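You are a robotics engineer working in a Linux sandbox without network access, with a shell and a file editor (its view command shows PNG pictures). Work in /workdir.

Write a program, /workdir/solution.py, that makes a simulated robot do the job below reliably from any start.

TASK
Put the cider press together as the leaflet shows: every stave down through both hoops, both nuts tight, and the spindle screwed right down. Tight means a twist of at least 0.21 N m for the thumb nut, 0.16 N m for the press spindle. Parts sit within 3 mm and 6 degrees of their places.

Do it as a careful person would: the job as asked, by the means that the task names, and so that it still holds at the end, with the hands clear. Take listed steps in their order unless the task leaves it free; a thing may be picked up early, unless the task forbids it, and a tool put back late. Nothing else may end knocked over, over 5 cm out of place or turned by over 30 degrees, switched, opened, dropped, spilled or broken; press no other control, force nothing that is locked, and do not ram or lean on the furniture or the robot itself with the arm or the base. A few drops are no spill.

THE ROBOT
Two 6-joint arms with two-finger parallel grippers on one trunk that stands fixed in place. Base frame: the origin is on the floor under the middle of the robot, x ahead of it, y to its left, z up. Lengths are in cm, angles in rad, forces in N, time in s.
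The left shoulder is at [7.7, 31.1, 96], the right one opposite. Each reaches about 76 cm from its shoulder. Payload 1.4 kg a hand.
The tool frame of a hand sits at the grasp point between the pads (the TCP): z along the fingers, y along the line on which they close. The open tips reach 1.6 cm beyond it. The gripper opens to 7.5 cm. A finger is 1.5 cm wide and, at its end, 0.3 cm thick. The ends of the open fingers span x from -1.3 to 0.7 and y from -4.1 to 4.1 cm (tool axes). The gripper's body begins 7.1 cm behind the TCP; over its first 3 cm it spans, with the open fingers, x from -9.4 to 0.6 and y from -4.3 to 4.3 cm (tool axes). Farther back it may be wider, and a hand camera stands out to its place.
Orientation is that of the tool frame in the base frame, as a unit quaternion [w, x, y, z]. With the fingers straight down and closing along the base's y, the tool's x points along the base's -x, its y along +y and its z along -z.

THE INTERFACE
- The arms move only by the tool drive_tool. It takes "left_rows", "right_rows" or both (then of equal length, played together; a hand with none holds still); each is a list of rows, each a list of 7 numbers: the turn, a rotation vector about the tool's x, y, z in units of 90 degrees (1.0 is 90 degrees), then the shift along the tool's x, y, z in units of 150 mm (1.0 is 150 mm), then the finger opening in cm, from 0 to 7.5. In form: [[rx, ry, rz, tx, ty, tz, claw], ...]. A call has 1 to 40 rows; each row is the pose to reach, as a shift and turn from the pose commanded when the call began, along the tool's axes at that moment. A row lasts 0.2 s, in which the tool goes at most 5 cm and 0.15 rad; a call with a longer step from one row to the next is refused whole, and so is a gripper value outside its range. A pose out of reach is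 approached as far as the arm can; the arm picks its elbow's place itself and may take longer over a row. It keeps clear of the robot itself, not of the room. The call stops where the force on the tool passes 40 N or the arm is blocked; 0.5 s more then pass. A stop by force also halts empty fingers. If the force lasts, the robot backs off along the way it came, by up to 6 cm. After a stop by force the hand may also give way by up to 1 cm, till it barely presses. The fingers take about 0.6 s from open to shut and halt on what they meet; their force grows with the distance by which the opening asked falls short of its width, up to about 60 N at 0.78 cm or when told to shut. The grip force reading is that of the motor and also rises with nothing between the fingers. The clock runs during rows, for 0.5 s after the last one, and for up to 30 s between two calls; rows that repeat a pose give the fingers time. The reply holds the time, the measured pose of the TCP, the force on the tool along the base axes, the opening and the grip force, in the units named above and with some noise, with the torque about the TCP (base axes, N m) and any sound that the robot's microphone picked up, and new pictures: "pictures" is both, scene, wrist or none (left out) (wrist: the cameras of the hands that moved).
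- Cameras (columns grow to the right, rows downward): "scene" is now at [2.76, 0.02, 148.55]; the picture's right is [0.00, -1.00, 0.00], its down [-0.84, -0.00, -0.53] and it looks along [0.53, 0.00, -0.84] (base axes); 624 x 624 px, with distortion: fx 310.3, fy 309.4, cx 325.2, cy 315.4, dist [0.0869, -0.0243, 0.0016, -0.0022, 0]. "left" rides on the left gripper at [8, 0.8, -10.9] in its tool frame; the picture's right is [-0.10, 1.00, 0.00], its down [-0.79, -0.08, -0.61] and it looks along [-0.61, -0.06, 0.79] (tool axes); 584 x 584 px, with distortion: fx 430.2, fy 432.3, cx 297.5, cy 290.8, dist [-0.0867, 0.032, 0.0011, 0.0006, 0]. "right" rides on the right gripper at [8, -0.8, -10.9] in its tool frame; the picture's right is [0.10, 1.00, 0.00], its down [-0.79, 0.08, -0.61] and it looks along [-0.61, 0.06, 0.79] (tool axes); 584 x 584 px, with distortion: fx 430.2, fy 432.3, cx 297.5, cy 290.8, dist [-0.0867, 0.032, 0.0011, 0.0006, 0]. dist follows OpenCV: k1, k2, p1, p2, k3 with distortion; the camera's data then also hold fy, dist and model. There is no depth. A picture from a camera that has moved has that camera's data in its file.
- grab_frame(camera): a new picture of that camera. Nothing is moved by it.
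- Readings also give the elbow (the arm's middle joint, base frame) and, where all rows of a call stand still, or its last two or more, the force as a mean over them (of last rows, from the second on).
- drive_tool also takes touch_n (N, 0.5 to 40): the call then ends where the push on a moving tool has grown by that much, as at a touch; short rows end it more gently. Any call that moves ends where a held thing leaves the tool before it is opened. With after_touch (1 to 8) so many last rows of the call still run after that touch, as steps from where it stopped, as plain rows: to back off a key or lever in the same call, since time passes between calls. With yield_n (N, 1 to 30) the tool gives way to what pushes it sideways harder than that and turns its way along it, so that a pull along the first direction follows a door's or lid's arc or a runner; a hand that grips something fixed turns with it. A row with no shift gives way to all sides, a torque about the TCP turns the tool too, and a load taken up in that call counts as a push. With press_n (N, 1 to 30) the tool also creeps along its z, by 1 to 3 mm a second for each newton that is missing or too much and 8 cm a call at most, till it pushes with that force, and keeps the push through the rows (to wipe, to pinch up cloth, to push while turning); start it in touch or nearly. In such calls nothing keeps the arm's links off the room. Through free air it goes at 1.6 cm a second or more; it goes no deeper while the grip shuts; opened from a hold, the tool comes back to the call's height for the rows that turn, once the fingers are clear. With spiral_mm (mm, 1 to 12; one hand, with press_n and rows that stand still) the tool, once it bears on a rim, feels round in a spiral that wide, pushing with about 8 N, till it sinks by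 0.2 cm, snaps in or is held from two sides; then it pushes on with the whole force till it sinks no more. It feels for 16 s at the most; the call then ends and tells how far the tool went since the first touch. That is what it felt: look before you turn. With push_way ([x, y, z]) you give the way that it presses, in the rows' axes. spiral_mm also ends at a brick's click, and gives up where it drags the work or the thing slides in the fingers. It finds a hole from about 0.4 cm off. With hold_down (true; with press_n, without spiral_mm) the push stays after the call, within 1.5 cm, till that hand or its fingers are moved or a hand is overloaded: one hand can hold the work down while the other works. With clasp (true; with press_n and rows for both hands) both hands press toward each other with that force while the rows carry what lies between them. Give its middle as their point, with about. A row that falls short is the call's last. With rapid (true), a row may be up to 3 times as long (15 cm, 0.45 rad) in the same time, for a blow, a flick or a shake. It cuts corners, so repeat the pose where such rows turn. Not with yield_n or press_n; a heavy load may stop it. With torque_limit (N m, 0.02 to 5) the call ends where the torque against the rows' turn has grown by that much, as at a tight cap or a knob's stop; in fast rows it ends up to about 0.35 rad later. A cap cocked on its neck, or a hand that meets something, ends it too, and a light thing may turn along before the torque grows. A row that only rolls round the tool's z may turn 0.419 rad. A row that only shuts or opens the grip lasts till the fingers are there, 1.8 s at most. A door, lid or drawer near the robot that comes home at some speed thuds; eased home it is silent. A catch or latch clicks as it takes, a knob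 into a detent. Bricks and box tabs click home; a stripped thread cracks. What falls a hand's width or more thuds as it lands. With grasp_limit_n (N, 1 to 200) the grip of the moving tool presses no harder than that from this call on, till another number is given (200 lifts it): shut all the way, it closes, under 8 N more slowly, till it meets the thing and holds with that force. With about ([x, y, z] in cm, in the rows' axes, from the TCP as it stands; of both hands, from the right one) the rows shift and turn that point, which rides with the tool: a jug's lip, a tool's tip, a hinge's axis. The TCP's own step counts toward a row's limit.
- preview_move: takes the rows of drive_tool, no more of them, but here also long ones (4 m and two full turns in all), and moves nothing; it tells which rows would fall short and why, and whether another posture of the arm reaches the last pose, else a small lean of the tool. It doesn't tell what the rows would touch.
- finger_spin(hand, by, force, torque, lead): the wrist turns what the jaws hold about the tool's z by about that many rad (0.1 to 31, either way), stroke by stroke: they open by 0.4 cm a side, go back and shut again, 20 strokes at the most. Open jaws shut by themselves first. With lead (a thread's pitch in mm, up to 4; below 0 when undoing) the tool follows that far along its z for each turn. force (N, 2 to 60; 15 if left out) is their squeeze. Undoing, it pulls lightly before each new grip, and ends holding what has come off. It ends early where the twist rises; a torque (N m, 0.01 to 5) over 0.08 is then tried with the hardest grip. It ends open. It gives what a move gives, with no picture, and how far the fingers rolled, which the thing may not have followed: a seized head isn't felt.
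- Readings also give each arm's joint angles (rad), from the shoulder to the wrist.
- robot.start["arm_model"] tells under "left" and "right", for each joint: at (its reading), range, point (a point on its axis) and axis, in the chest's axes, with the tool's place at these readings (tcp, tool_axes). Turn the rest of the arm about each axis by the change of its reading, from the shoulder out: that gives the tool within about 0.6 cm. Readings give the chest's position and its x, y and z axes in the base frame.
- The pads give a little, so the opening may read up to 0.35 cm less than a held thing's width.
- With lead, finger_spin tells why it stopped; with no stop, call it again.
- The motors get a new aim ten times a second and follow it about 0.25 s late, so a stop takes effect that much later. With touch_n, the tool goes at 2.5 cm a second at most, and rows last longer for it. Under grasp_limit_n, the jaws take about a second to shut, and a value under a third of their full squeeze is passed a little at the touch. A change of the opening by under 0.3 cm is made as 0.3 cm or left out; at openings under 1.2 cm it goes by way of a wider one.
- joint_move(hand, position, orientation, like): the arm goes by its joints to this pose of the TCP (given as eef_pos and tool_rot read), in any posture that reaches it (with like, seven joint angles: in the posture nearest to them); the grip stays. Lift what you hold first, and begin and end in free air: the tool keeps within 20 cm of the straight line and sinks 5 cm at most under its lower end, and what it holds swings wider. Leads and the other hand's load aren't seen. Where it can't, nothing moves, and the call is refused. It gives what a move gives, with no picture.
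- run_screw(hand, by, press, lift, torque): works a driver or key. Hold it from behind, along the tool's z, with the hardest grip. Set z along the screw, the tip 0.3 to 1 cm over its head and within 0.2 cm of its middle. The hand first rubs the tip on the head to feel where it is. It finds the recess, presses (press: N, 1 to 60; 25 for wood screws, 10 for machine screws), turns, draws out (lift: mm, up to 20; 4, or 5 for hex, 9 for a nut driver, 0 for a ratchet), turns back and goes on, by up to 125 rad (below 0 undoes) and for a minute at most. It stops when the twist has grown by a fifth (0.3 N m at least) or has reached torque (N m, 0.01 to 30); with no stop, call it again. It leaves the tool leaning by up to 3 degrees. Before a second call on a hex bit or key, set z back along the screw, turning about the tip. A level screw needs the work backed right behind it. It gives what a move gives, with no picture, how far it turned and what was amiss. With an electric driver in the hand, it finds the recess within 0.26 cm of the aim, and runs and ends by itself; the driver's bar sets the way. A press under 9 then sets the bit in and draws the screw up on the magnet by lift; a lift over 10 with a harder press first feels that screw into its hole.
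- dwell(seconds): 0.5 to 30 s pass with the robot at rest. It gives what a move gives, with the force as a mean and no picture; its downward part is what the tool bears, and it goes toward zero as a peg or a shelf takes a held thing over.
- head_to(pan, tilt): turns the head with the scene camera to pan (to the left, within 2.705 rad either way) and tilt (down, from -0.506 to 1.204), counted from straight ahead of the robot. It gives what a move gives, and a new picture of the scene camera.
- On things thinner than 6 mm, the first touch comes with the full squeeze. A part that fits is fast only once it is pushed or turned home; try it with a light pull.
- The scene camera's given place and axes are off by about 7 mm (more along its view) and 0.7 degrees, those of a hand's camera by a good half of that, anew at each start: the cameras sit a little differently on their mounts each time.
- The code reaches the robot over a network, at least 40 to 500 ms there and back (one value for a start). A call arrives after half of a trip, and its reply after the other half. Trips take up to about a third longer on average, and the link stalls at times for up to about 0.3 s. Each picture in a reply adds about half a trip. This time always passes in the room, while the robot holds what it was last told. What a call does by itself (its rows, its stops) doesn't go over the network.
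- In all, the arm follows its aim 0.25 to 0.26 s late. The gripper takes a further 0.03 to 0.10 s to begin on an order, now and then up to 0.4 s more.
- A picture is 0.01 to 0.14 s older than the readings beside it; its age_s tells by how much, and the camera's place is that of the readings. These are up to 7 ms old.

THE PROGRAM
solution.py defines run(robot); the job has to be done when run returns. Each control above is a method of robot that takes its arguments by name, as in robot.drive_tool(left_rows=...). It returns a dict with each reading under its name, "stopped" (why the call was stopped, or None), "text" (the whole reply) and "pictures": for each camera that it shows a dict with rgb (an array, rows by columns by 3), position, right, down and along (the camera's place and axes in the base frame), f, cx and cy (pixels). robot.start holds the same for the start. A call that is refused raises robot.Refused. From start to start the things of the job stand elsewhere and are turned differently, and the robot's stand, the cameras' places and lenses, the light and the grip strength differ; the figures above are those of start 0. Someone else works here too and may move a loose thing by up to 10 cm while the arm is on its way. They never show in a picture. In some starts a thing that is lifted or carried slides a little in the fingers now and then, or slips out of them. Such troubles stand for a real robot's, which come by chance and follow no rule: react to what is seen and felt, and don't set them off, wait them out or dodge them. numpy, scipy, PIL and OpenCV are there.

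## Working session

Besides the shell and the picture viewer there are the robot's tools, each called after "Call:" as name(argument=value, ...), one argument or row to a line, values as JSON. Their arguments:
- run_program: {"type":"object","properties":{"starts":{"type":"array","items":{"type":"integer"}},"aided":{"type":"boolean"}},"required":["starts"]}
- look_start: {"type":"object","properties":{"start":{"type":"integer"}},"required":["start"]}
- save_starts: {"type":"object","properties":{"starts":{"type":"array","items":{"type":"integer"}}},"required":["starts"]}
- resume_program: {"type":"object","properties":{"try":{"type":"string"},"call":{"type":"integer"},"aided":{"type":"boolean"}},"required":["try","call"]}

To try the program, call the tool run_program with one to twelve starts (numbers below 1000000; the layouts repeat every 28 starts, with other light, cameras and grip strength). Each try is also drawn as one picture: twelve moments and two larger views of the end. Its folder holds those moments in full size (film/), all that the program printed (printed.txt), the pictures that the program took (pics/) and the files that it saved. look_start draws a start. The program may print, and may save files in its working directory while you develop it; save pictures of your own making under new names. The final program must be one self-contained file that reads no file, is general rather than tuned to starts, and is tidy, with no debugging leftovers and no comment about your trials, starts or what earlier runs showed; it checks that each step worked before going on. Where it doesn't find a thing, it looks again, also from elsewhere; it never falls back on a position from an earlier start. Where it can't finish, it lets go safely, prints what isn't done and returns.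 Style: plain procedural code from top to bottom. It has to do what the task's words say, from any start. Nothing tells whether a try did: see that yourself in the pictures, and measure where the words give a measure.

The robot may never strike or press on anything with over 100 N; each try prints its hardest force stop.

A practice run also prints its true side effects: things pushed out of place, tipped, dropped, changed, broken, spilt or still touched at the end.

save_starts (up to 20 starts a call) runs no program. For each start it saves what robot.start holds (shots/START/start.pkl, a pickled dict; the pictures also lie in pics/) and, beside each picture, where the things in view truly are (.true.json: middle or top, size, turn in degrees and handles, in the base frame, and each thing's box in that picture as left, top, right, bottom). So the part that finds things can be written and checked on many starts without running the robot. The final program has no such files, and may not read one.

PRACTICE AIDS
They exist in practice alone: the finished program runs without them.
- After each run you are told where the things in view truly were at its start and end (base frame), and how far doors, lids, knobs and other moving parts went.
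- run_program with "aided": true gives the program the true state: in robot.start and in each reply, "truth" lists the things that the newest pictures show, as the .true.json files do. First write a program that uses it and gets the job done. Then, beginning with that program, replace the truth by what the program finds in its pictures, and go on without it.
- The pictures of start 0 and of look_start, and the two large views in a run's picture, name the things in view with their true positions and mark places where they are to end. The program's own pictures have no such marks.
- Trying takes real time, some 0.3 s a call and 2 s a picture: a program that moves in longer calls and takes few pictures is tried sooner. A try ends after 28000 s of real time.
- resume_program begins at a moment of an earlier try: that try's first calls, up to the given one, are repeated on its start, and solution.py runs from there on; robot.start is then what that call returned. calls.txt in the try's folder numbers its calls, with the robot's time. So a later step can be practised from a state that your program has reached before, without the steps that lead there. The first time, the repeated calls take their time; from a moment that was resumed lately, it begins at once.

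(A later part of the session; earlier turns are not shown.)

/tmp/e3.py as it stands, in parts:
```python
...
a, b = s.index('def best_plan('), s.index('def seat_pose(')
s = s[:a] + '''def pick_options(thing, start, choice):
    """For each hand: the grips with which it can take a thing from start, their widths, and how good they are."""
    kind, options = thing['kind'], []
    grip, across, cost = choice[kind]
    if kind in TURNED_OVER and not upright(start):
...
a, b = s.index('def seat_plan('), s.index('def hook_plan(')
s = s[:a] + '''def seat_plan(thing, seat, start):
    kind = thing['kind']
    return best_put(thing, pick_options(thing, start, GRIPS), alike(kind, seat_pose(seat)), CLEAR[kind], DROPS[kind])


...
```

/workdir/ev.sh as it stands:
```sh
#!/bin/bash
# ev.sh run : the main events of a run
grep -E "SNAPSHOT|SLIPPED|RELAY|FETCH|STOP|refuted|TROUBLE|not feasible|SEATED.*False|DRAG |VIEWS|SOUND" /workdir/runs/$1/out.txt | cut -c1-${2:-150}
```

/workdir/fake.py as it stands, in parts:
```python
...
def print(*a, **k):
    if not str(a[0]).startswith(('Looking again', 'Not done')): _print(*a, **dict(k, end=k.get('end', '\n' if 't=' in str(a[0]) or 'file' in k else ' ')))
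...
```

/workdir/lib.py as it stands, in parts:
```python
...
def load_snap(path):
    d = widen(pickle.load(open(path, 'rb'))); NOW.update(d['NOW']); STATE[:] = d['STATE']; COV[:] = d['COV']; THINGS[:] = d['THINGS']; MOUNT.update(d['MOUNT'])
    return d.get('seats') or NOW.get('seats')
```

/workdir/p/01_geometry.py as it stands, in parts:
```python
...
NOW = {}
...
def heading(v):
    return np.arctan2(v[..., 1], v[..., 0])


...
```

Call:
run_program(
  starts=[154,144,147,142,145,151,168,166],
  aided=true,
)

```text
start 154: the program ran to its end; ended at 1696 s after 692 calls; force stops 1, the hardest at 40 N; side effects: none; picture: runs/029_start154/film.png
truly, at the start (base frame, cm): press pan middle [58.9, -12.4, 83.0], turned 1.0 degrees; hoop frame middle [67.9, -52.5, 77.1], turned -97.0 degrees; stave middle [48.7, 21.9, 79.1], turned -93.0 degrees; stave middle [48.5, 17.3, 79.1], turned -93.0 degrees; stave middle [48.3, 12.7, 79.1], turned -93.0 degrees; stave middle [48.1, 8.1, 79.1], turned -93.0 degrees; stave middle [47.8, 3.6, 79.1], turned -93.0 degrees; stave middle [53.9, 21.7, 79.1], turned -93.0 degrees; stave middle [53.7, 17.1, 79.1], turned -93.0 degrees; stave middle [53.5, 12.5, 79.1], turned -93.0 degrees; stave middle [53.3, 7.9, 79.1], turned -93.0 degrees; stave middle [53.0, 3.3, 79.1], turned -93.0 degrees; wooden plunger middle [48.1, -33.8, 79.2], turned -15.0 degrees; crossbeam middle [68.9, 25.1, 75.1], turned 95.0 degrees; spacer sleeve middle [51.4, -46.5, 76.8], turned -1.0 degrees; spacer sleeve middle [64.3, -38.7, 76.8], turned 88.0 degrees
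truly, at the end (base frame, cm): press pan middle [53.8, -15.3, 83.0], turned 89.0 degrees; hoop frame middle [52.4, -15.3, 80.1], turned -91.0 degrees; stave middle [52.4, -10.4, 81.5], turned 179.0 degrees; stave middle [57.2, -13.9, 81.5], turned -73.0 degrees; stave middle [52.3, -20.4, 81.5], turned 179.0 degrees; stave middle [55.4, -11.3, 81.5], turned -37.0 degrees; stave middle [57.1, -17.0, 81.5], turned -109.0 degrees; stave middle [47.6, -16.9, 81.5], turned -72.0 degrees; stave middle [49.6, -11.3, 81.5], turned -145.0 degrees; stave middle [49.4, -19.3, 81.5], turned -37.0 degrees; stave middle [47.7, -13.7, 81.5], turned -109.0 degrees; stave middle [55.3, -19.4, 81.5], turned -145.0 degrees; wooden plunger middle [52.4, -15.2, 82.2], turned 16.0 degrees; crossbeam middle [59.2, 15.0, 75.1], turned 87.0 degrees; spacer sleeve middle [52.3, -23.8, 86.0], turned -1.0 degrees; spacer sleeve middle [52.5, -6.8, 86.0], turned 177.0 degrees
Looking again: the beam has slipped out
Stopped: I cannot reach to put in the beam
Not done: beam not in place, spindle not in place, nut not in place, nut not in place, spindle not tight, nut not tight, nut not tight

start 144: the program ran to its end; ended at 1022 s after 542 calls; force stops 0; side effects: none; picture: runs/029_start144/film.png
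truly, at the start (base frame, cm): press pan middle [64.9, -1.3, 83.0], turned -88.0 degrees; hoop frame middle [65.2, -25.3, 77.1], turned -102.0 degrees; stave middle [46.5, 34.9, 79.1], turned -87.0 degrees; stave middle [46.7, 30.3, 79.1], turned -87.0 degrees; stave middle [47.0, 25.7, 79.1], turned -87.0 degrees; stave middle [47.2, 21.1, 79.1], turned -87.0 degrees; stave middle [47.5, 16.5, 79.1], turned -87.0 degrees; stave middle [51.7, 35.2, 79.1], turned -87.0 degrees; stave middle [51.9, 30.6, 79.1], turned -87.0 degrees; stave middle [52.2, 26.0, 79.1], turned -87.0 degrees; stave middle [52.4, 21.4, 79.1], turned -87.0 degrees; stave middle [52.7, 16.8, 79.1], turned -87.0 degrees; wooden plunger middle [44.9, -11.3, 79.2], turned -39.0 degrees; crossbeam middle [72.4, 40.6, 75.1], turned -70.0 degrees; spacer sleeve middle [79.6, -13.2, 76.8], turned -77.0 degrees; spacer sleeve middle [42.3, -26.8, 76.8], turned 47.0 degrees
truly, at the end (base frame, cm): press pan middle [49.2, -2.6, 83.0], turned -95.0 degrees; hoop frame middle [50.7, -2.7, 80.1], turned -95.0 degrees; stave middle [55.5, -1.6, 81.5], turned -77.0 degrees; stave middle [55.3, -4.6, 81.5], turned -112.0 degrees; stave middle [53.3, -7.0, 81.5], turned -149.0 degrees; stave middle [50.3, -7.7, 81.5], turned -5.0 degrees; stave middle [54.0, 1.0, 81.5], turned -41.0 degrees; stave middle [48.1, 1.5, 81.5], turned -148.0 degrees; stave middle [46.1, -0.8, 81.5], turned -113.0 degrees; stave middle [45.8, -3.9, 81.5], turned -77.0 degrees; stave middle [51.1, 2.2, 81.5], turned -5.0 degrees; stave middle [47.4, -6.5, 81.5], turned -41.0 degrees; wooden plunger middle [50.6, -2.8, 82.2], turned -28.0 degrees; crossbeam middle [72.4, 40.6, 75.1], turned -70.0 degrees; spacer sleeve middle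 [79.6, -13.2, 76.8], turned -77.0 degrees; spacer sleeve middle [51.3, 5.8, 86.0], turned 159.0 degrees
Stopped: I cannot reach to put in the sleeve
Not done: beam not in place, spindle not in place, sleeve not in place, nut not in place, nut not in place, spindle not tight, nut not tight, nut not tight

start 147: the program ran to its end; ended at 1876 s after 925 calls; force stops 1, the hardest at 40 N; side effects: none; picture: runs/029_start147/film.png
truly, at the start (base frame, cm): press pan middle [54.5, 2.9, 83.0], turned -25.0 degrees; hoop frame middle [67.9, -21.1, 77.1], turned 180.0 degrees; stave middle [48.1, 40.6, 79.1], turned -83.0 degrees; stave middle [48.6, 36.1, 79.1], turned -83.0 degrees; stave middle [49.2, 31.5, 79.1], turned -83.0 degrees; stave middle [49.7, 26.9, 79.1], turned -83.0 degrees; stave middle [50.2, 22.3, 79.1], turned -83.0 degrees; stave middle [53.2, 41.2, 79.1], turned -83.0 degrees; stave middle [53.8, 36.7, 79.1], turned -83.0 degrees; stave middle [54.3, 32.1, 79.1], turned -83.0 degrees; stave middle [54.9, 27.5, 79.1], turned -83.0 degrees; stave middle [55.4, 23.0, 79.1], turned -83.0 degrees; wooden plunger middle [48.6, -17.3, 79.2], turned -84.0 degrees; crossbeam middle [68.0, 39.3, 75.1], turned -44.0 degrees; spacer sleeve middle [45.7, -37.1, 76.8], turned 109.0 degrees; spacer sleeve middle [63.9, -35.7, 76.8], turned 26.0 degrees
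truly, at the end (base frame, cm): press pan middle [51.4, -4.2, 83.0], turned 5.0 degrees; hoop frame middle [51.3, -2.9, 80.1], turned -175.0 degrees; stave middle [56.3, -2.5, 81.5], turned 95.0 degrees; stave middle [53.2, -7.5, 81.5], turned -157.0 degrees; stave middle [47.5, -6.1, 81.5], turned -49.0 degrees; stave middle [50.1, -7.7, 81.5], turned -13.0 degrees; stave middle [55.5, -5.5, 81.5], turned -121.0 degrees; stave middle [47.0, -0.3, 81.5], turned -121.0 degrees; stave middle [49.4, 1.7, 81.5], turned -157.0 degrees; stave middle [52.5, 1.9, 81.5], turned -13.0 degrees; stave middle [55.1, 0.3, 81.5], turned -49.0 degrees; stave middle [46.3, -3.3, 81.5], turned -85.0 degrees; wooden plunger middle [51.3, -2.8, 82.2], turned -22.0 degrees; crossbeam middle [51.4, -2.8, 89.9], turned 4.0 degrees; spacer sleeve middle [42.9, -3.5, 86.0], turned -172.0 degrees; spacer sleeve middle [59.8, -2.2, 86.0], turned 15.0 degrees
Looking again: the nut has slipped out
The press is put together.

start 142: the program ran to its end; ended at 330 s after 117 calls; force stops 0; side effects: none; picture: runs/029_start142/film.png
truly, at the start (base frame, cm): press pan middle [63.2, -1.1, 83.0], turned -100.0 degrees; hoop frame middle [70.1, -30.7, 77.1], turned 134.0 degrees; stave middle [43.4, 39.4, 79.1], turned -89.0 degrees; stave middle [43.5, 34.8, 79.1], turned -89.0 degrees; stave middle [43.6, 30.2, 79.1], turned -89.0 degrees; stave middle [43.7, 25.6, 79.1], turned -89.0 degrees; stave middle [43.9, 21.0, 79.1], turned -89.0 degrees; stave middle [48.6, 39.6, 79.1], turned -89.0 degrees; stave middle [48.7, 35.0, 79.1], turned -89.0 degrees; stave middle [48.8, 30.4, 79.1], turned -89.0 degrees; stave middle [48.9, 25.8, 79.1], turned -89.0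 degrees; stave middle [49.0, 21.2, 79.1], turned -89.0 degrees; wooden plunger middle [44.6, -44.7, 79.2], turned 18.0 degrees; crossbeam middle [62.6, 26.2, 75.1], turned -78.0 degrees; spacer sleeve middle [54.6, -17.6, 76.8], turned -55.0 degrees; spacer sleeve middle [49.2, -13.7, 76.8], turned -81.0 degrees
truly, at the end (base frame, cm): press pan middle [63.2, -1.1, 83.0], turned -100.0 degrees; hoop frame middle [70.1, -30.7, 77.1], turned 134.0 degrees; stave middle [43.4, 39.4, 79.1], turned -89.0 degrees; stave middle [43.5, 34.8, 79.1], turned -89.0 degrees; stave middle [43.6, 30.2, 79.1], turned -89.0 degrees; stave middle [43.7, 25.6, 79.1], turned -89.0 degrees; stave middle [43.9, 21.0, 79.1], turned -89.0 degrees; stave middle [48.6, 39.6, 79.1], turned -89.0 degrees; stave middle [48.7, 35.0, 79.1], turned -89.0 degrees; stave middle [48.8, 30.4, 79.1], turned -89.0 degrees; stave middle [48.9, 25.8, 79.1], turned -89.0 degrees; stave middle [49.0, 21.2, 79.1], turned -89.0 degrees; wooden plunger middle [44.6, -44.7, 79.2], turned 18.0 degrees; crossbeam middle [62.7, 26.4, 75.1], turned -78.0 degrees; spacer sleeve middle [54.6, -17.6, 76.8], turned -55.0 degrees; spacer sleeve middle [49.2, -13.7, 76.8], turned -81.0 degrees
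Stopped: I cannot find the beam
Not done: stave not in place, stave not in place, stave not in place, stave not in place, stave not in place, stave not in place, stave not in place, stave not in place, stave not in place, stave not in place, hoop not in place, beam not in place, plunger not in place, spindle not in place, sleeve not in place, sleeve not in place, nut not in place, nut not in place, spindle not tight, nut not tight, nut not tight

start 145: the program ran to its end; ended at 1931 s after 933 calls; force stops 0; side effects: none; picture: runs/029_start145/film.png
truly, at the start (base frame, cm): press pan middle [56.4, -4.0, 83.0], turned -94.0 degrees; hoop frame middle [58.0, -34.1, 77.1], turned -82.0 degrees; stave middle [46.5, 38.1, 79.1], turned -101.0 degrees; stave middle [45.7, 33.6, 79.1], turned -101.0 degrees; stave middle [44.8, 29.1, 79.1], turned -101.0 degrees; stave middle [44.0, 24.5, 79.1], turned -101.0 degrees; stave middle [43.1, 20.0, 79.1], turned -101.0 degrees; stave middle [51.6, 37.2, 79.1], turned -101.0 degrees; stave middle [50.8, 32.6, 79.1], turned -101.0 degrees; stave middle [49.9, 28.1, 79.1], turned -101.0 degrees; stave middle [49.1, 23.6, 79.1], turned -101.0 degrees; stave middle [48.2, 19.1, 79.1], turned -101.0 degrees; wooden plunger middle [37.8, -10.8, 79.2], turned -138.0 degrees; crossbeam middle [68.3, 30.0, 75.1], turned -44.0 degrees; spacer sleeve middle [40.3, -21.6, 76.8], turned 114.0 degrees; spacer sleeve middle [46.7, -26.3, 76.8], turned 145.0 degrees
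truly, at the end (base frame, cm): press pan middle [43.0, 1.3, 83.0], turned -92.0 degrees; hoop frame middle [44.4, 1.3, 80.1], turned -92.0 degrees; stave middle [44.3, -3.7, 81.5], turned 178.0 degrees; stave middle [47.2, -2.8, 81.5], turned -146.0 degrees; stave middle [44.6, 6.3, 81.5], turned 178.0 degrees; stave middle [49.2, -0.4, 81.5], turned -110.0 degrees; stave middle [49.2, 2.7, 81.5], turned -73.0 degrees; stave middle [39.7, 3.0, 81.5], turned 70.0 degrees; stave middle [47.5, 5.2, 81.5], turned 143.0 degrees; stave middle [39.6, -0.1, 81.5], turned 106.0 degrees; stave middle [41.3, -2.7, 81.5], turned -38.0 degrees; stave middle [41.6, 5.4, 81.5], turned 35.0 degrees; wooden plunger middle [44.4, 1.2, 82.2], turned -124.0 degrees; crossbeam middle [44.4, 1.2, 89.9], turned -92.0 degrees; spacer sleeve middle [44.7, 9.8, 86.0], turned 102.0 degrees; spacer sleeve middle [44.1, -7.2, 86.0], turned -66.0 degrees
The press is put together.

start 151: the program ran to its end; ended at 151 s after 99 calls; force stops 0; side effects: none; picture: runs/029_start151/film.png
truly, at the start (base frame, cm): press pan middle [42.6, -40.3, 83.0], turned -57.0 degrees; hoop frame middle [29.6, -63.2, 77.1], turned -144.0 degrees; stave middle [59.5, -5.2, 79.1], turned -145.0 degrees; stave middle [55.7, -7.8, 79.1], turned -145.0 degrees; stave middle [51.9, -10.4, 79.1], turned -145.0 degrees; stave middle [48.2, -13.0, 79.1], turned -145.0 degrees; stave middle [44.4, -15.7, 79.1], turned -145.0 degrees; stave middle [62.5, -9.4, 79.1], turned -145.0 degrees; stave middle [58.7, -12.1, 79.1], turned -145.0 degrees; stave middle [54.9, -14.7, 79.1], turned -145.0 degrees; stave middle [51.1, -17.3, 79.1], turned -145.0 degrees; stave middle [47.4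, -19.9, 79.1], turned -145.0 degrees; wooden plunger middle [21.0, -45.2, 79.2], turned 173.0 degrees; crossbeam middle [71.9, -15.0, 75.1], turned -133.0 degrees; spacer sleeve middle [4.8, -64.0, 76.8], turned -139.0 degrees; thumb nut middle [11.2, -54.9, 74.8], turned -23.0 degrees
truly, at the end (base frame, cm): press pan middle [42.6, -40.3, 83.0], turned -57.0 degrees; hoop frame middle [29.6, -63.2, 77.1], turned -144.0 degrees; stave middle [59.5, -5.2, 79.1], turned -145.0 degrees; stave middle [55.7, -7.8, 79.1], turned -145.0 degrees; stave middle [51.9, -10.4, 79.1], turned -145.0 degrees; stave middle [48.2, -13.0, 79.1], turned -145.0 degrees; stave middle [44.4, -15.7, 79.1], turned -145.0 degrees; stave middle [62.5, -9.4, 79.1], turned -145.0 degrees; stave middle [58.7, -12.1, 79.1], turned -145.0 degrees; stave middle [54.9, -14.7, 79.1], turned -145.0 degrees; stave middle [51.1, -17.3, 79.1], turned -145.0 degrees; stave middle [47.4, -19.9, 79.1], turned -145.0 degrees; wooden plunger middle [21.0, -45.2, 79.2], turned 173.0 degrees; crossbeam middle [71.9, -15.0, 75.1], turned -133.0 degrees; thumb nut middle [11.2, -54.9, 74.8], turned -23.0 degrees; press spindle middle [60.1, -26.2, 76.3], turned 125.0 degrees
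Stopped: I cannot find the leaflet, pan, rack, hoop, beam, plunger, block, spindle, sleeve, sleeve, nut, nut
Not done: stave not in place, stave not in place, stave not in place, stave not in place, stave not in place, stave not in place, stave not in place, stave not in place, stave not in place, stave not in place, hoop not in place, beam not in place, plunger not in place, spindle not in place, sleeve not in place, sleeve not in place, nut not in place, nut not in place, spindle not tight, nut not tight, nut not tight

start 168: the program ran to its end; ended at 271 s after 154 calls; force stops 0; side effects: none; picture: runs/029_start168/film.png
truly, at the start (base frame, cm): press pan middle [66.3, -6.1, 83.0], turned -86.0 degrees; hoop frame middle [70.4, -37.1, 77.1], turned 87.0 degrees; stave middle [47.2, 31.9, 79.1], turned -83.0 degrees; stave middle [47.7, 27.3, 79.1], turned -83.0 degrees; stave middle [48.3, 22.7, 79.1], turned -83.0 degrees; stave middle [48.8, 18.2, 79.1], turned -83.0 degrees; stave middle [49.3, 13.6, 79.1], turned -83.0 degrees; stave middle [52.3, 32.5, 79.1], turned -83.0 degrees; stave middle [52.9, 27.9, 79.1], turned -83.0 degrees; stave middle [53.4, 23.4, 79.1], turned -83.0 degrees; stave middle [54.0, 18.8, 79.1], turned -83.0 degrees; stave middle [54.5, 14.2, 79.1], turned -83.0 degrees; wooden plunger middle [44.4, -12.8, 79.2], turned -105.0 degrees; crossbeam middle [72.3, 31.3, 75.1], turned -80.0 degrees; spacer sleeve middle [62.3, -24.0, 76.8], turned -54.0 degrees; spacer sleeve middle [49.2, -51.3, 76.8], turned 119.0 degrees
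truly, at the end (base frame, cm): press pan middle [52.0, -4.9, 83.0], turned -93.0 degrees; hoop frame middle [70.4, -37.1, 77.1], turned 87.0 degrees; stave middle [52.9, 27.9, 79.1], turned -83.0 degrees; stave middle [53.4, 23.4, 79.1], turned -83.0 degrees; wooden plunger middle [55.6, -33.5, 79.2], turned 113.0 degrees; crossbeam middle [72.3, 31.3, 75.1], turned -80.0 degrees; spacer sleeve middle [62.3, -24.0, 76.8], turned -54.0 degrees; spacer sleeve middle [49.2, -51.3, 76.8], turned 119.0 degrees; thumb nut middle [54.3, -23.0, 74.8], turned 173.0 degrees; thumb nut middle [46.9, -30.8, 74.8], turned -116.0 degrees; press spindle middle [64.0, 14.9, 76.3], turned -173.0 degrees; spindle holder middle [68.5, 14.7, 75.7], turned -85.0 degrees; stave holder middle [50.8, 23.0, 75.4], turned -83.0 degrees; leaflet middle [91.6, -14.2, 87.3], turned -84.0 degrees
Stopped: the arms are in each other's way
Not done: stave not in place, stave not in place, stave not in place, stave not in place, stave not in place, stave not in place, stave not in place, stave not in place, stave not in place, stave not in place, hoop not in place, beam not in place, plunger not in place, spindle not in place, sleeve not in place, sleeve not in place, nut not in place, nut not in place, spindle not tight, nut not tight, nut not tight

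start 166: the program ran to its end; ended at 1563 s after 765 calls; force stops 0; side effects: none; picture: runs/029_start166/film.png
truly, at the start (base frame, cm): press pan middle [59.7, 29.0, 83.0], turned -26.0 degrees; hoop frame middle [64.9, 2.6, 77.1], turned -77.0 degrees; stave middle [39.0, 68.1, 79.1], turned -80.0 degrees; stave middle [39.9, 63.5, 79.1], turned -80.0 degrees; stave middle [40.7, 59.0, 79.1], turned -80.0 degrees; stave middle [41.5, 54.5, 79.1], turned -80.0 degrees; stave middle [42.3, 50.0, 79.1], turned -80.0 degrees; stave middle [44.2, 69.0, 79.1], turned -80.0 degrees; stave middle [45.0, 64.5, 79.1], turned -80.0 degrees; stave middle [45.8, 59.9, 79.1], turned -80.0 degrees; stave middle [46.6, 55.4, 79.1], turned -80.0 degrees; stave middle [47.4, 50.9, 79.1], turned -80.0 degrees; wooden plunger middle [48.9, 8.3, 79.2], turned -4.0 degrees; crossbeam middle [67.3, 68.7, 75.1], turned 90.0 degrees; spacer sleeve middle [37.9, 22.1, 76.8], turned -75.0 degrees; spacer sleeve middle [42.3, 35.3, 76.8], turned 74.0 degrees
truly, at the end (base frame, cm): press pan middle [51.3, 29.5, 83.0], turned -32.0 degrees; hoop frame middle [52.1, 30.7, 80.1], turned -32.0 degrees; stave middle [47.9, 33.3, 81.5], turned -122.0 degrees; stave middle [57.1, 31.0, 81.5], turned -86.0 degrees; stave middle [56.0, 33.9, 81.5], turned -50.0 degrees; stave middle [48.3, 27.5, 81.5], turned 130.0 degrees; stave middle [47.1, 30.3, 81.5], turned 94.0 degrees; stave middle [50.9, 25.8, 81.5], turned 166.0 degrees; stave middle [53.4, 35.5, 81.5], turned 166.0 degrees; stave middle [56.4, 28.0, 81.5], turned -122.0 degrees; stave middle [54.0, 26.0, 81.5], turned -158.0 degrees; wooden plunger middle [52.0, 30.7, 82.2], turned 25.0 degrees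; crossbeam middle [52.1, 30.7, 89.9], turned -33.0 degrees; spacer sleeve middle [59.3, 26.2, 86.0], turned 10.0 degrees; spacer sleeve middle [45.0, 35.3, 86.0], turned 146.0 degrees; thumb nut middle [44.9, 35.3, 91.4], turned -33.0 degrees
The press is put together.
```

```bash
cd /workdir; for s in 151 142 168; do echo == $s; ./ev.sh 029_start$s 220; done; head -30 runs/029_start151/out.txt | cut -c1-200
```

```text
== 151
[29 58] STOP (right) right hand out of reach, approached as far as the arm can ((-0.30 1.20 -2.20))
[33 63] STOP (right) right hand out of reach, approached as far as the arm can ((0.00 1.10 -1.90))
[34 64] STOP (right) right hand out of reach, approached as far as the arm can ((-0.10 -0.20 -0.40))
[35 66] STOP (right) right hand out of reach, approached as far as the arm can ((-0.60 -0.40 -0.80))
[36 67] STOP (right) right hand out of reach, approached as far as the arm can ((-0.20 -1.00 -0.90))
[37 68] STOP (right) right hand out of reach, approached as far as the arm can ((-0.50 0.70 -1.10))
[38 69] STOP (right) right hand out of reach, approached as far as the arm can ((0.10 0.70 -0.30))
[39 71] STOP (right) right hand out of reach, approached as far as the arm can ((-0.40 0.20 -1.10))
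[40 72] STOP (right) right hand out of reach, approached as far as the arm can ((0.40 -0.40 0.30))
[41 73] STOP (right) right hand out of reach, approached as far as the arm can ((1.60 0.00 -0.40))
[42 74] STOP (right) right hand out of reach, approached as far as the arm can ((0.10 0.30 -0.90))
[43 76] STOP (right) right hand out of reach, approached as far as the arm can ((0.00 -0.30 -0.30))
[44 77] STOP (right) right hand out of reach, approached as far as the arm can ((0.80 -1.10 1.00))
[45 78] STOP (right) right hand out of reach, approached as far as the arm can ((0.50 0.10 -0.60))
[46 79] STOP (right) right hand out of reach, approached as far as the arm can ((-0.10 -0.10 0.60))
[47 80] STOP (right) right hand out of reach, approached as far as the arm can ((-0.60 -0.60 -0.30))
[48 82] STOP (right) right hand out of reach, approached as far as the arm can ((0.20 -0.90 1.50))
[50 86] STOP (right) right hand out of reach, approached as far as the arm can ((-0.20 -0.30 -1.40))
[51 87] STOP (right) right hand out of reach, approached as far as the arm can ((-0.10 -0.70 -0.50))
[52 88] STOP (right) right hand out of reach, approached as far as the arm can ((0.60 0.00 1.80))
[53 89] STOP (right) right hand out of reach, approached as far as the arm can ((0.20 -0.30 -0.70))
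[54 91] STOP (right) right hand out of reach, approached as far as the arm can ((-0.70 -1.00 -1.70))
[55 92] STOP (right) right hand out of reach, approached as far as the arm can ((-0.20 -0.40 -0.70))
[56 93] STOP (right) right hand out of reach, approached as far as the arm can ((0.00 -0.30 -1.30))
[57 94] STOP (right) right hand out of reach, approached as far as the arm can ((0.10 0.40 0.40))
[58 96] STOP (right) right hand out of reach, approached as far as the arm can ((0.10 -0.10 -0.20))
[59 97] STOP (right) right hand out of reach, approached as far as the arm can ((-0.20 0.70 -1.60))
[60 98] STOP (right) right hand out of reach, approached as far as the arm can ((0.90 0.00 0.80))
[61 100] STOP (right) right hand out of reach, approached as far as the arm can ((-0.80 -0.10 -0.20))
[62 101] STOP (right) right hand out of reach, approached as far as the arm can ((0.50 0.90 -1.20))
[63 102] STOP (right) right hand out of reach, approached as far as the arm can ((-0.10 -0.40 1.60))
[64 104] STOP (right) right hand out of reach, approached as far as the arm can ((0.30 0.10 2.00))
[65 105] STOP (right) right hand out of reach, approached as far as the arm can ((0.60 -1.00 0.70))
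[67 109] STOP (right) right hand out of reach, approached as far as the arm can ((0.30 1.20 -1.80))
[68 110] STOP (right) right hand out of reach, approached as far as the arm can ((0.30 -0.50 0.90))
[69 112] STOP (right) right hand out of reach, approached as far as the arm can ((0.20 -0.70 1.00))
[70 113] STOP (right) right hand out of reach, approached as far as the arm can ((-0.10 -1.40 -1.10))
[71 114] STOP (right) right hand out of reach, approached as far as the arm can ((1.20 -0.10 -0.10))
[72 116] STOP (right) right hand out of reach, approached as far as the arm can ((1.00 0.30 -0.60))
[73 117] STOP (right) right hand out of reach, approached as far as the arm can ((-0.30 0.60 1.20))
[74 118] STOP (right) right hand out of reach, approached as far as the arm can ((-0.10 0.20 0.00))
[75 119] STOP (right) right hand out of reach, approached as far as the arm can ((0.80 -0.30 0.30))
[76 120] STOP (right) right hand out of reach, approached as far as the arm can ((-0.90 0.30 -0.20))
[77 122] STOP (right) right hand out of reach, approached as far as the arm can ((-0.90 -1.40 -0.20))
[78 123] STOP (right) right hand out of reach, approached as far as the arm can ((1.10 -0.60 -0.80))
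[79 124] STOP (right) right hand out of reach, approached as far as the arm can ((0.90 0.00 -1.20))
[80 125] STOP (right) right hand out of reach, approached as far as the arm can ((0.60 0.10 1.00))
[81 126] STOP (right) right hand out of reach, approached as far as the arm can ((0.00 -0.70 2.20))
[82 128] STOP (right) right hand out of reach, approached as far as the arm can ((0.10 -0.20 -1.20))
[83 130] TROUBLE Traceback (most recent call last):
[84 132] STOP (right) right hand out of reach, approached as far as the arm can ((0.00 -0.30 0.60))
[85 134] STOP (right) right hand out of reach, approached as far as the arm can ((-0.60 -0.20 -1.30))
[86 135] STOP (right) right hand out of reach, approached as far as the arm can ((0.70 1.20 -2.30))
[87 136] STOP (right) right hand out of reach, approached as far as the arm can ((-0.40 -0.90 1.60))
[88 137] STOP (right) right hand out of reach, approached as far as the arm can ((0.50 -0.30 -1.20))
[89 139] STOP (right) right hand out of reach, approached as far as the arm can ((1.20 0.10 1.00))
[90 140] STOP (right) right hand out of reach, approached as far as the arm can ((-0.40 -0.60 1.10))
[91 141] STOP (right) right hand out of reach, approached as far as the arm can ((-0.80 -0.40 -0.10))
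[92 142] STOP (right) right hand out of reach, approached as far as the arm can ((0.10 0.20 0.90))
[93 143] STOP (right) right hand out of reach, approached as far as the arm can ((-0.40 -0.40 -1.00))
[94 145] STOP (right) right hand out of reach, approached as far as the arm can ((1.30 -0.40 0.50))
[95 146] STOP (right) right hand out of reach, approached as far as the arm can ((-0.20 -0.50 -0.50))
[96 147] STOP (right) right hand out of reach, approached as far as the arm can ((0.80 -0.10 1.10))
[97 148] STOP (right) right hand out of reach, approached as far as the arm can ((0.60 0.00 -2.40))
[98 150] STOP (right) right hand out of reach, approached as far as the arm can ((1.30 -0.10 1.10))
[99 151] STOP (right) right hand out of reach, approached as far as the arm can ((-0.40 0.00 -0.60))
[99 151] SNAPSHOT end call 99 real 170 cpu 14
== 142
[36 72] SNAPSHOT survey call 36 real 92 cpu 14
[36 72] RELAY beam left 0.57 [63.62 26.94 74.01] [57.94 47.47 74.00]
[48 106]   VIEWS 1 beam (left left) (((62.70 26.40 75.10) 0))
[52 116]   VIEWS 2 beam (left left) (((62.70 26.40 75.10) 0))
[55 129]   VIEWS 3 beam (scene) (((62.70 26.40 75.10) 0))
[59 141]   VIEWS 4 beam (left left) (((62.70 26.40 75.10) 0))
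[61 151]   VIEWS 5 beam (scene) (((62.70 26.40 75.10) 0))
[65 164]   VIEWS 6 beam (left left) (((62.70 26.40 75.10) 0))
[67 174]   VIEWS 7 beam (scene) (((62.70 26.40 75.10) 0))
[71 187]   VIEWS 8 beam (left left) (((62.70 26.40 75.10) 0))
[73 194]   VIEWS 9 beam (right) (((62.70 26.40 75.10) 0))
[75 202]   VIEWS 10 beam (left) (((62.70 26.40 75.10) 0))
[77 206]   VIEWS 11 beam (left) (((62.70 26.40 75.10) 0))
[79 214]   VIEWS 12 beam (right) (((62.70 26.40 75.10) 0))
[81 220]   VIEWS 13 beam (left) (((62.70 26.40 75.10) 0))
[83 227]   VIEWS 14 beam (left) (((62.70 26.40 75.10) 0))
[85 234]   VIEWS 15 beam (right) (((62.70 26.40 75.10) 0))
[87 240]   VIEWS 16 beam (left) (((62.70 26.40 75.10) 0))
[89 246]   VIEWS 17 beam (right) (((62.70 26.40 75.10) 0))
[91 252]   VIEWS 18 beam (left) (((62.70 26.40 75.10) 0))
[93 256]   VIEWS 19 beam (left) (((62.70 26.40 75.10) 0))
[95 262]   VIEWS 20 beam (right) (((62.70 26.40 75.10) 0))
[97 267]   VIEWS 21 beam (right) (((62.70 26.40 75.10) 0))
[99 272]   VIEWS 22 beam (left) (((62.70 26.40 75.10) 0))
[101 279]   VIEWS 23 beam (right) (((62.70 26.40 75.10) 0))
[103 284]   VIEWS 24 beam (left) (((62.70 26.40 75.10) 0))
[105 290]   VIEWS 25 beam (right) (((62.70 26.40 75.10) 0))
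[107 297]   VIEWS 26 beam (left) (((62.70 26.40 75.10) 0))
[109 302]   VIEWS 27 beam (left) (((62.70 26.40 75.10) 0))
[111 306]   VIEWS 28 beam (right) (((62.70 26.40 75.10) 0))
[113 313]   VIEWS 29 beam (right) (((62.70 26.40 75.10) 0))
[115 319]   VIEWS 30 beam (left) (((62.70 26.40 75.10) 0))
[115 319] TROUBLE Traceback (most recent call last):
[117 330] SNAPSHOT end call 117 real 490 cpu 121
== 168
[32 60] SNAPSHOT survey call 32 real 80 cpu 12
[32 60] RELAY plunger right 0.92 [45.08 -12.55 74.01] [56.38 -33.61 74.00]
[45 105] DRAG 8.50 [-11.59 3.11 0.00] (right 0.02)
[61 144]   VIEWS 1 pan (right left) (((60.10 -5.80 83.00) 0))
[61 144] DRAG -8.50 [-11.59 3.11 0.00] (right 0.02)
[78 191]   VIEWS 2 pan (right left) (((53.40 -4.40 83.00) 0))
[78 191] DRAG 8.50 [-2.90 -0.78 0.00] (left 0.02)
[89 218] STOP (right) right hand out of reach, approached as far as the arm can ((-1.50 -1.20 0.00))
[90 219] STOP (left) left hand out of reach, approached as far as the arm can ((-0.80 -0.40 0.20))
[91 220] STOP (right) right hand out of reach, approached as far as the arm can ((-1.30 -0.70 -0.10))
[92 220] STOP (right) right hand out of reach, approached as far as the arm can ((-1.40 0.00 -1.60))
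[93 221] STOP (right) right hand out of reach, approached as far as the arm can ((-0.90 -0.90 -0.90))
[94 222] STOP (right) right hand out of reach, approached as far as the arm can ((-0.40 -1.30 0.00))
[95 223] STOP (right) right hand out of reach, approached as far as the arm can ((-0.50 -0.20 -0.50))
[96 224] STOP (right) right hand out of reach, approached as far as the arm can ((-0.20 -0.60 0.30))
[97 224] STOP (right) right hand out of reach, approached as far as the arm can ((-0.30 -0.10 -0.20))
[98 225] STOP (right) right hand out of reach, approached as far as the arm can ((-1.20 -0.50 -0.50))
[99 226] STOP (right) right hand out of reach, approached as far as the arm can ((-0.60 -0.70 0.20))
[100 227] STOP (right) right hand out of reach, approached as far as the arm can ((-0.90 -0.40 0.80))
[101 228] STOP (right) right hand out of reach, approached as far as the arm can ((-1.00 -0.80 0.40))
[102 228] STOP (right) right hand out of reach, approached as far as the arm can ((-0.90 0.40 0.00))
[103 229] STOP (right) right hand out of reach, approached as far as the arm can ((-0.40 -0.50 0.20))
[104 230] STOP (right) right hand out of reach, approached as far as the arm can ((-0.10 -0.70 0.20))
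[105 231] STOP (right) right hand out of reach, approached as far as the arm can ((-0.40 0.00 -0.10))
[106 231] STOP (right) right hand out of reach, approached as far as the arm can ((-0.10 -0.80 -0.30))
[106 231] TROUBLE Traceback (most recent call last):
[107 232] STOP (left) left hand out of reach, approached as far as the arm can ((0.20 0.10 -0.90))
[108 234] STOP (left) left hand out of reach, approached as far as the arm can ((0.20 0.40 -0.80))
[109 234] STOP (left) left hand out of reach, approached as far as the arm can ((0.20 0.50 0.40))
[110 235] STOP (left) left hand out of reach, approached as far as the arm can ((0.50 0.40 -1.00))
[111 236] STOP (left) left hand out of reach, approached as far as the arm can ((-0.50 -0.90 -0.90))
[112 237] STOP (left) left hand out of reach, approached as far as the arm can ((0.30 -0.60 -1.10))
[113 238] STOP (left) left hand out of reach, approached as far as the arm can ((-0.50 -0.90 -0.80))
[114 239] STOP (left) left hand out of reach, approached as far as the arm can ((-1.00 0.50 -0.70))
[115 240] STOP (left) left hand out of reach, approached as far as the arm can ((0.60 -0.20 -0.50))
[116 240] STOP (left) left hand out of reach, approached as far as the arm can ((0.50 -0.40 -1.00))
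[117 241] STOP (left) left hand out of reach, approached as far as the arm can ((0.10 -0.20 -0.90))
[118 242] STOP (left) left hand out of reach, approached as far as the arm can ((0.30 0.00 -0.10))
[119 243] STOP (left) left hand out of reach, approached as far as the arm can ((0.90 -0.60 -1.30))
[120 244] STOP (left) left hand out of reach, approached as far as the arm can ((0.30 0.90 -1.20))
[121 244] STOP (left) left hand out of reach, approached as far as the arm can ((-0.10 -0.70 -0.90))
[122 245] STOP (left) left hand out of reach, approached as far as the arm can ((0.50 -0.50 0.20))
[123 246] STOP (left) left hand out of reach, approached as far as the arm can ((1.50 -0.10 -0.40))
[124 247] STOP (left) left hand out of reach, approached as far as the arm can ((0.00 -0.60 -0.50))
[125 248] STOP (left) left hand out of reach, approached as far as the arm can ((0.40 -0.50 -0.70))
[126 248] STOP (left) left hand out of reach, approached as far as the arm can ((1.20 -1.10 -0.40))
[127 249] STOP (left) left hand out of reach, approached as far as the arm can ((1.10 -0.30 0.00))
[128 250] STOP (left) left hand out of reach, approached as far as the arm can ((0.00 -1.20 -0.20))
[129 251] STOP (left) left hand out of reach, approached as far as the arm can ((0.90 0.10 -0.20))
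[130 252] STOP (left) left hand out of reach, approached as far as the arm can ((0.70 -1.40 -0.80))
[131 252] STOP (left) left hand out of reach, approached as far as the arm can ((0.40 -0.30 -0.60))
[132 253] STOP (left) left hand out of reach, approached as far as the arm can ((0.00 1.50 -1.20))
[133 254] STOP (left) left hand out of reach, approached as far as the arm can ((-0.60 -1.10 0.00))
[134 255] STOP (left) left hand out of reach, approached as far as the arm can ((0.30 0.70 -0.10))
[135 256] STOP (left) left hand out of reach, approached as far as the arm can ((0.50 -0.50 0.30))
[136 256] STOP (left) left hand out of reach, approached as far as the arm can ((0.60 -0.70 0.20))
[137 257] STOP (left) left hand out of reach, approached as far as the arm can ((0.30 0.20 -0.20))
[138 258] STOP (left) left hand out of reach, approached as far as the arm can ((1.50 -0.30 -0.30))
[139 259] STOP (right) right hand out of reach, approached as far as the arm can ((-0.70 -0.90 0.00))
[140 260] STOP (right) right hand out of reach, approached as far as the arm can ((-1.00 0.20 -0.20))
[141 260] STOP (right) right hand out of reach, approached as far as the arm can ((0.10 0.10 -0.10))
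[142 261] STOP (right) right hand out of reach, approached as far as the arm can ((-0.80 0.80 -0.40))
[143 262] STOP (right) right hand out of reach, approached as far as the arm can ((0.10 -0.30 0.00))
[144 263] STOP (right) right hand out of reach, approached as far as the arm can ((0.70 0.70 -0.10))
[145 264] STOP (right) right hand out of reach, approached as far as the arm can ((0.20 -1.20 1.20))
[146 264] STOP (right) right hand out of reach, approached as far as the arm can ((0.40 -0.20 0.00))
[147 265] STOP (right) right hand out of reach, approached as far as the arm can ((-0.40 0.40 1.30))
[148 266] STOP (right) right hand out of reach, approached as far as the arm can ((-0.40 -0.20 -0.40))
[149 267] STOP (right) right hand out of reach, approached as far as the arm can ((-0.10 0.30 -0.20))
[150 267] STOP (right) right hand out of reach, approached as far as the arm can ((-0.20 -0.40 0.10))
[151 268] STOP (right) right hand out of reach, approached as far as the arm can ((-0.50 -0.70 0.20))
[152 269] STOP (right) right hand out of reach, approached as far as the arm can ((-0.10 -0.60 0.70))
[153 270] STOP (right) right hand out of reach, approached as far as the arm can ((0.30 -0.10 1.00))
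[154 270] STOP (right) right hand out of reach, approached as far as the arm can ((0.70 0.00 0.50))
[154 270] SNAPSHOT end call 154 real 399 cpu 64
[1 0] newkey left joints allow a turn about the tool's z of [2.094, -2.094]
[2 3] newkey right joints allow a turn about the tool's z of [2.094, -2.094]
[10 26] newkey taken 
[29 56] newkey right hand out of reach, approached as far as the arm can row 2 (row 2: joint 4 at its end (1 is at the shoulder); short by 0.4 cm and 0.0
[29 58] STOP (right) right hand out of reach, approached as far as the arm can ((-0.30 1.20 -2.20))
[33 63] STOP (right) right hand out of reach, approached as far as the arm can ((0.00 1.10 -1.90))
[34 64] STOP (right) right hand out of reach, approached as far as the arm can ((-0.10 -0.20 -0.40))
[35 66] STOP (right) right hand out of reach, approached as far as the arm can ((-0.60 -0.40 -0.80))
[36 67] STOP (right) right hand out of reach, approached as far as the arm can ((-0.20 -1.00 -0.90))
[37 68] STOP (right) right hand out of reach, approached as far as the arm can ((-0.50 0.70 -1.10))
[38 69] STOP (right) right hand out of reach, approached as far as the arm can ((0.10 0.70 -0.30))
[39 71] STOP (right) right hand out of reach, approached as far as the arm can ((-0.40 0.20 -1.10))
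[40 72] STOP (right) right hand out of reach, approached as far as the arm can ((0.40 -0.40 0.30))
[41 73] STOP (right) right hand out of reach, approached as far as the arm can ((1.60 0.00 -0.40))
[42 74] STOP (right) right hand out of reach, approached as far as the arm can ((0.10 0.30 -0.90))
[43 76] STOP (right) right hand out of reach, approached as far as the arm can ((0.00 -0.30 -0.30))
[44 77] STOP (right) right hand out of reach, approached as far as the arm can ((0.80 -1.10 1.00))
[45 78] STOP (right) right hand out of reach, approached as far as the arm can ((0.50 0.10 -0.60))
[46 79] STOP (right) right hand out of reach, approached as far as the arm can ((-0.10 -0.10 0.60))
[47 80] STOP (right) right hand out of reach, approached as far as the arm can ((-0.60 -0.60 -0.30))
[48 82] STOP (right) right hand out of reach, approached as far as the arm can ((0.20 -0.90 1.50))
[50 86] STOP (right) right hand out of reach, approached as far as the arm can ((-0.20 -0.30 -1.40))
[51 87] STOP (right) right hand out of reach, approached as far as the arm can ((-0.10 -0.70 -0.50))
[52 88] STOP (right) right hand out of reach, approached as far as the arm can ((0.60 0.00 1.80))
[53 89] STOP (right) right hand out of reach, approached as far as the arm can ((0.20 -0.30 -0.70))
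[54 91] STOP (right) right hand out of reach, approached as far as the arm can ((-0.70 -1.00 -1.70))
[55 92] STOP (right) right hand out of reach, approached as far as the arm can ((-0.20 -0.40 -0.70))
[56 93] STOP (right) right hand out of reach, approached as far as the arm can ((0.00 -0.30 -1.30))
[57 94] STOP (right) right hand out of reach, approached as far as the arm can ((0.10 0.40 0.40))
[58 96] STOP (right) right hand out of reach, approached as far as the arm can ((0.10 -0.10 -0.20))
```

View /workdir/runs/029_start151/film.png

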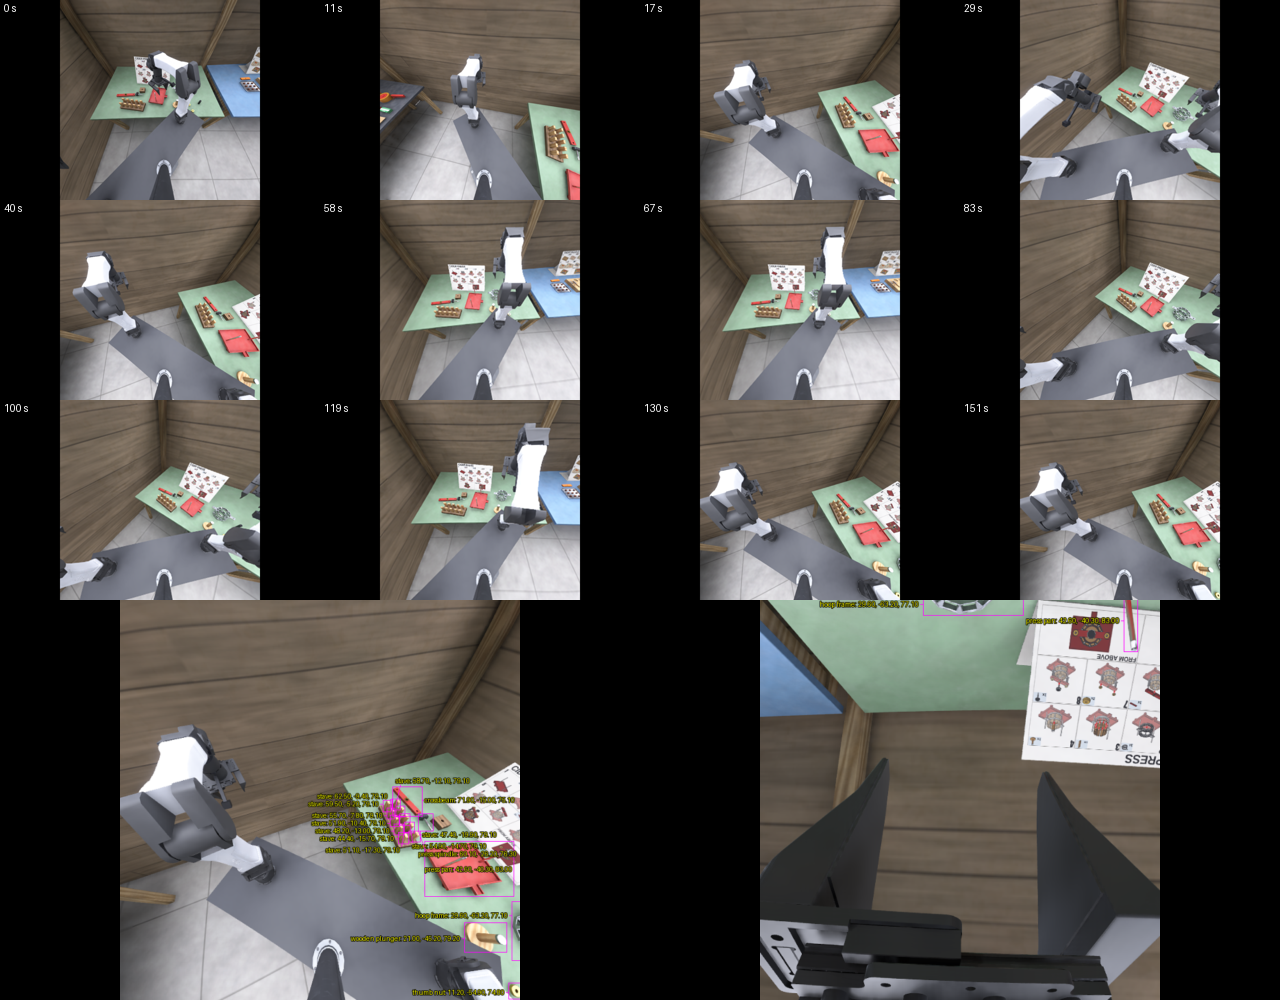

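```bash
cd /workdir; cat > ev.sh <<'E'
#!/bin/bash
# ev.sh run : the main events of a run
grep -E "SNAPSHOT|SLIPPED|RELAY|FETCH|LASSO|STOP|refuted|TROUBLE|not feasible|SEATED.*False|DRAG |VIEWS|SOUND" /workdir/runs/$1/out.txt | awk '{k=$3; if(k==p && (k=="STOP"||k=="VIEWS")){n++; if(n>1) next} else {if(n>1) print "   ... " n-1 " more"; n=0} p=k; print}' | cut -c1-${2:-150}
E
cat lib.py; ls runs/029_start151 runs/029_start151/pics | head -60; grep -v "out of reach" runs/029_start151/out.txt | cut -c1-200 | head -30
```

```text
# exec this to get the program's functions for offline work
import os, sys, glob
os.makedirs('/workdir/f', exist_ok=True); os.chdir('/workdir/f')
exec(''.join(open(f).read() for f in sorted(glob.glob('/workdir/p/0*.py'))) + open('/workdir/p/dev.py').read() + open('/workdir/map.py').read())
DEV.update(out=sys.stdout, save=False)
def load_views(path):
    d = widen(pickle.load(open(path, 'rb'))); NOW.update(d['NOW'], reply=d['reply']); STATE[:] = d['STATE']; COV[:] = d['COV']; THINGS[:] = d['THINGS']; MOUNT.update(d['MOUNT']); DEV['last_truth'] = d['truth']
    cams = []
    for c in d['cams']:
        rgb = c['rgb'].astype(np.float32); planes = np.dstack([rgb.mean(2), rgb[..., 0] - rgb[..., 1], rgb[..., 2] - rgb[..., 1]])
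        c = dict(c, rgb=rgb, planes=cv2.GaussianBlur(planes, (0, 0), .7)); T, blind = c['T'], c['blind']
        global camera_pose
        keep = camera_pose; camera_pose = lambda cam: T; add_colours(c); camera_pose = keep; c['blind'] = blind; cams.append(c)
    return THINGS[d['index']], cams
def load_snap(path):
    d = widen(pickle.load(open(path, 'rb'))); NOW.update(d['NOW']); STATE[:] = d['STATE']; COV[:] = d['COV']; THINGS[:] = d['THINGS']; MOUNT.update(d['MOUNT'])
    return d.get('seats') or NOW.get('seats')
runs/029_start151:
calls.txt
film
film.png
out.txt
pics
printed.txt
snap_end.pkl
solution.py

runs/029_start151/pics:
000_left.json
000_left.png
000_right.json
000_right.png
000_scene.json
000_scene.png
004_scene.json
004_scene.png
005_scene.json
005_scene.png
006_scene.json
006_scene.png
007_scene.json
007_scene.png
008_scene.json
008_scene.png
009_scene.json
009_scene.png
011_left.json
011_left.png
014_left.json
014_left.png
015_scene.json
015_scene.png
017_left.json
017_left.png
020_left.json
020_left.png
021_scene.json
021_scene.png
024_right.json
024_right.png
028_right.json
028_right.png
029_scene.json
029_scene.png
032_right.json
032_right.png
036_right.json
036_right.png
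037_scene.json
037_scene.png
057_scene.json
057_scene.png
077_scene.json
077_scene.png
097_scene.json
097_scene.png
[1 0] newkey left joints allow a turn about the tool's z of [2.094, -2.094]
[2 3] newkey right joints allow a turn about the tool's z of [2.094, -2.094]
[10 26] newkey taken 
[83 130] TROUBLE Traceback (most recent call last):
  File "solution.py", line 2341, in run
    assemble()
    ~~~~~~~~^^
  File "solution.py", line 2316, in assemble
    survey()
    ~~~~~~^^
  File "solution.py", line 1707, in survey
    search(False)
    ~~~~~~^^^^^^^
  File "solution.py", line 1675, in search
    raise RuntimeError('I cannot find the ' + ', '.join(thing['kind'] for thing in lost_things()))
RuntimeError: I cannot find the leaflet, pan, rack, hoop, beam, plunger, block, spindle, sleeve, sleeve, nut, nut

[99 151] SNAPSHOT end call 99 real 170 cpu 14
[99 151] undone (stave not in place stave not in place stave not in place stave not in place stave not in place stave not in place stave not in place stave not in place stave not in place stave not in
```

```bash
cd /workdir; cat > t45.py <<'E'
exec(open('/workdir/lib.py').read())
load_snap('/workdir/runs/029_start151/snap_end.pkl')
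T, half = NOW['table']; print(T[:3,3], np.degrees(heading(T[:3,0])), half, NOW['tint'])
print(NOW['reply']['right_joint angles'])
g = (NOW['green']*255).astype(np.uint8)[::-1, ::-1].T
ims=[cv2.resize(cv2.imread('/workdir/runs/029_start151/pics/%03d_scene.png'%n),(400,400)) for n in (4,5,6)]
g = cv2.resize(cv2.cvtColor(g.copy(), cv2.COLOR_GRAY2BGR),(578,400))
cv2.imwrite('/workdir/v/a.png', np.hstack(ims+[g]))
E
python t45.py; head -c 1500 runs/029_start151/calls.txt; grep -n "head_to" runs/029_start151/calls.txt | cut -c1-120 | head -12
```

```text
[132.00 -23.00 74.00] -90.0 [3.00 7.00] {'scene': array([4.67, -0.09, -0.10], dtype=float32), 'left': array([5.43, -0.13, -0.14], dtype=float32), 'right': array([5.17, -0.12, -0.14], dtype=float32)}
[-0.941, -0.463, 0.0, 1.33, 1.529, 1.581, -0.002]
1 3.1 s drive_tool
2 6.4 s drive_tool
3 8.2 s head_to
4 10.6 s head_to
5 13.8 s head_to
6 16.6 s head_to
7 19.4 s head_to
8 21.7 s head_to
9 25.8 s drive_tool
10 26.1 s grab_frame
11 28.9 s drive_tool
12 29.3 s grab_frame
13 31.5 s head_to
14 35.0 s drive_tool
15 35.3 s grab_frame
16 38.1 s drive_tool
17 38.5 s grab_frame
18 40.3 s head_to
19 43.2 s drive_tool
20 44.5 s drive_tool
21 44.8 s grab_frame
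22 47.3 s drive_tool
23 48.6 s drive_tool
24 48.9 s grab_frame
25 51.7 s head_to
26 54.6 s drive_tool
27 55.9 s drive_tool
28 56.3 s grab_frame
29 58.1 s drive_tool
30 59.3 s drive_tool
31 59.7 s grab_frame
32 61.5 s head_to
33 63.2 s drive_tool
34 64.5 s drive_tool
35 65.7 s drive_tool
36 67.0 s drive_tool
37 68.1 s drive_tool
38 69.3 s drive_tool
39 70.7 s drive_tool
40 72.0 s drive_tool
41 73.2 s drive_tool
42 74.5 s drive_tool
43 75.5 s drive_tool
44 76.8 s drive_tool
45 78.1 s drive_tool
46 79.4 s drive_tool
47 80.5 s drive_tool
48 81.5 s drive_tool
49 83.4 s head_to
50 85.5 s drive_tool
51 86.8 s drive_tool
52 88.0 s drive_tool
53 89.3 s drive_tool
54 90.6 s drive_tool
55 91.9 s drive_tool
56 93.2 s drive_tool
57 94.5 s drive_tool
58 95.8 s drive_tool
59 97.1 s drive_tool
60 98.4 s drive_tool
61 99.7 s drive_tool
62 101.0 s drive_tool
63 102.3 s drive_tool
64 103.5 s drive_tool
65 104.8 s drive_tool
66 106.6 s head_to
67 109.1 s drive_tool
68 110.4 s drive_tool
69 111.7 s drive_tool
70 113.0 s drive_tool
71 114.2 s drive_tool
72 115.5 s drive_tool
73 116.8 s drive_tool
74 3:3 8.2 s head_to
4:4 10.6 s head_to
5:5 13.8 s head_to
6:6 16.6 s head_to
7:7 19.4 s head_to
8:8 21.7 s head_to
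13:13 31.5 s head_to
18:18 40.3 s head_to
25:25 51.7 s head_to
32:32 61.5 s head_to
49:49 83.4 s head_to
66:66 106.6 s head_to
```

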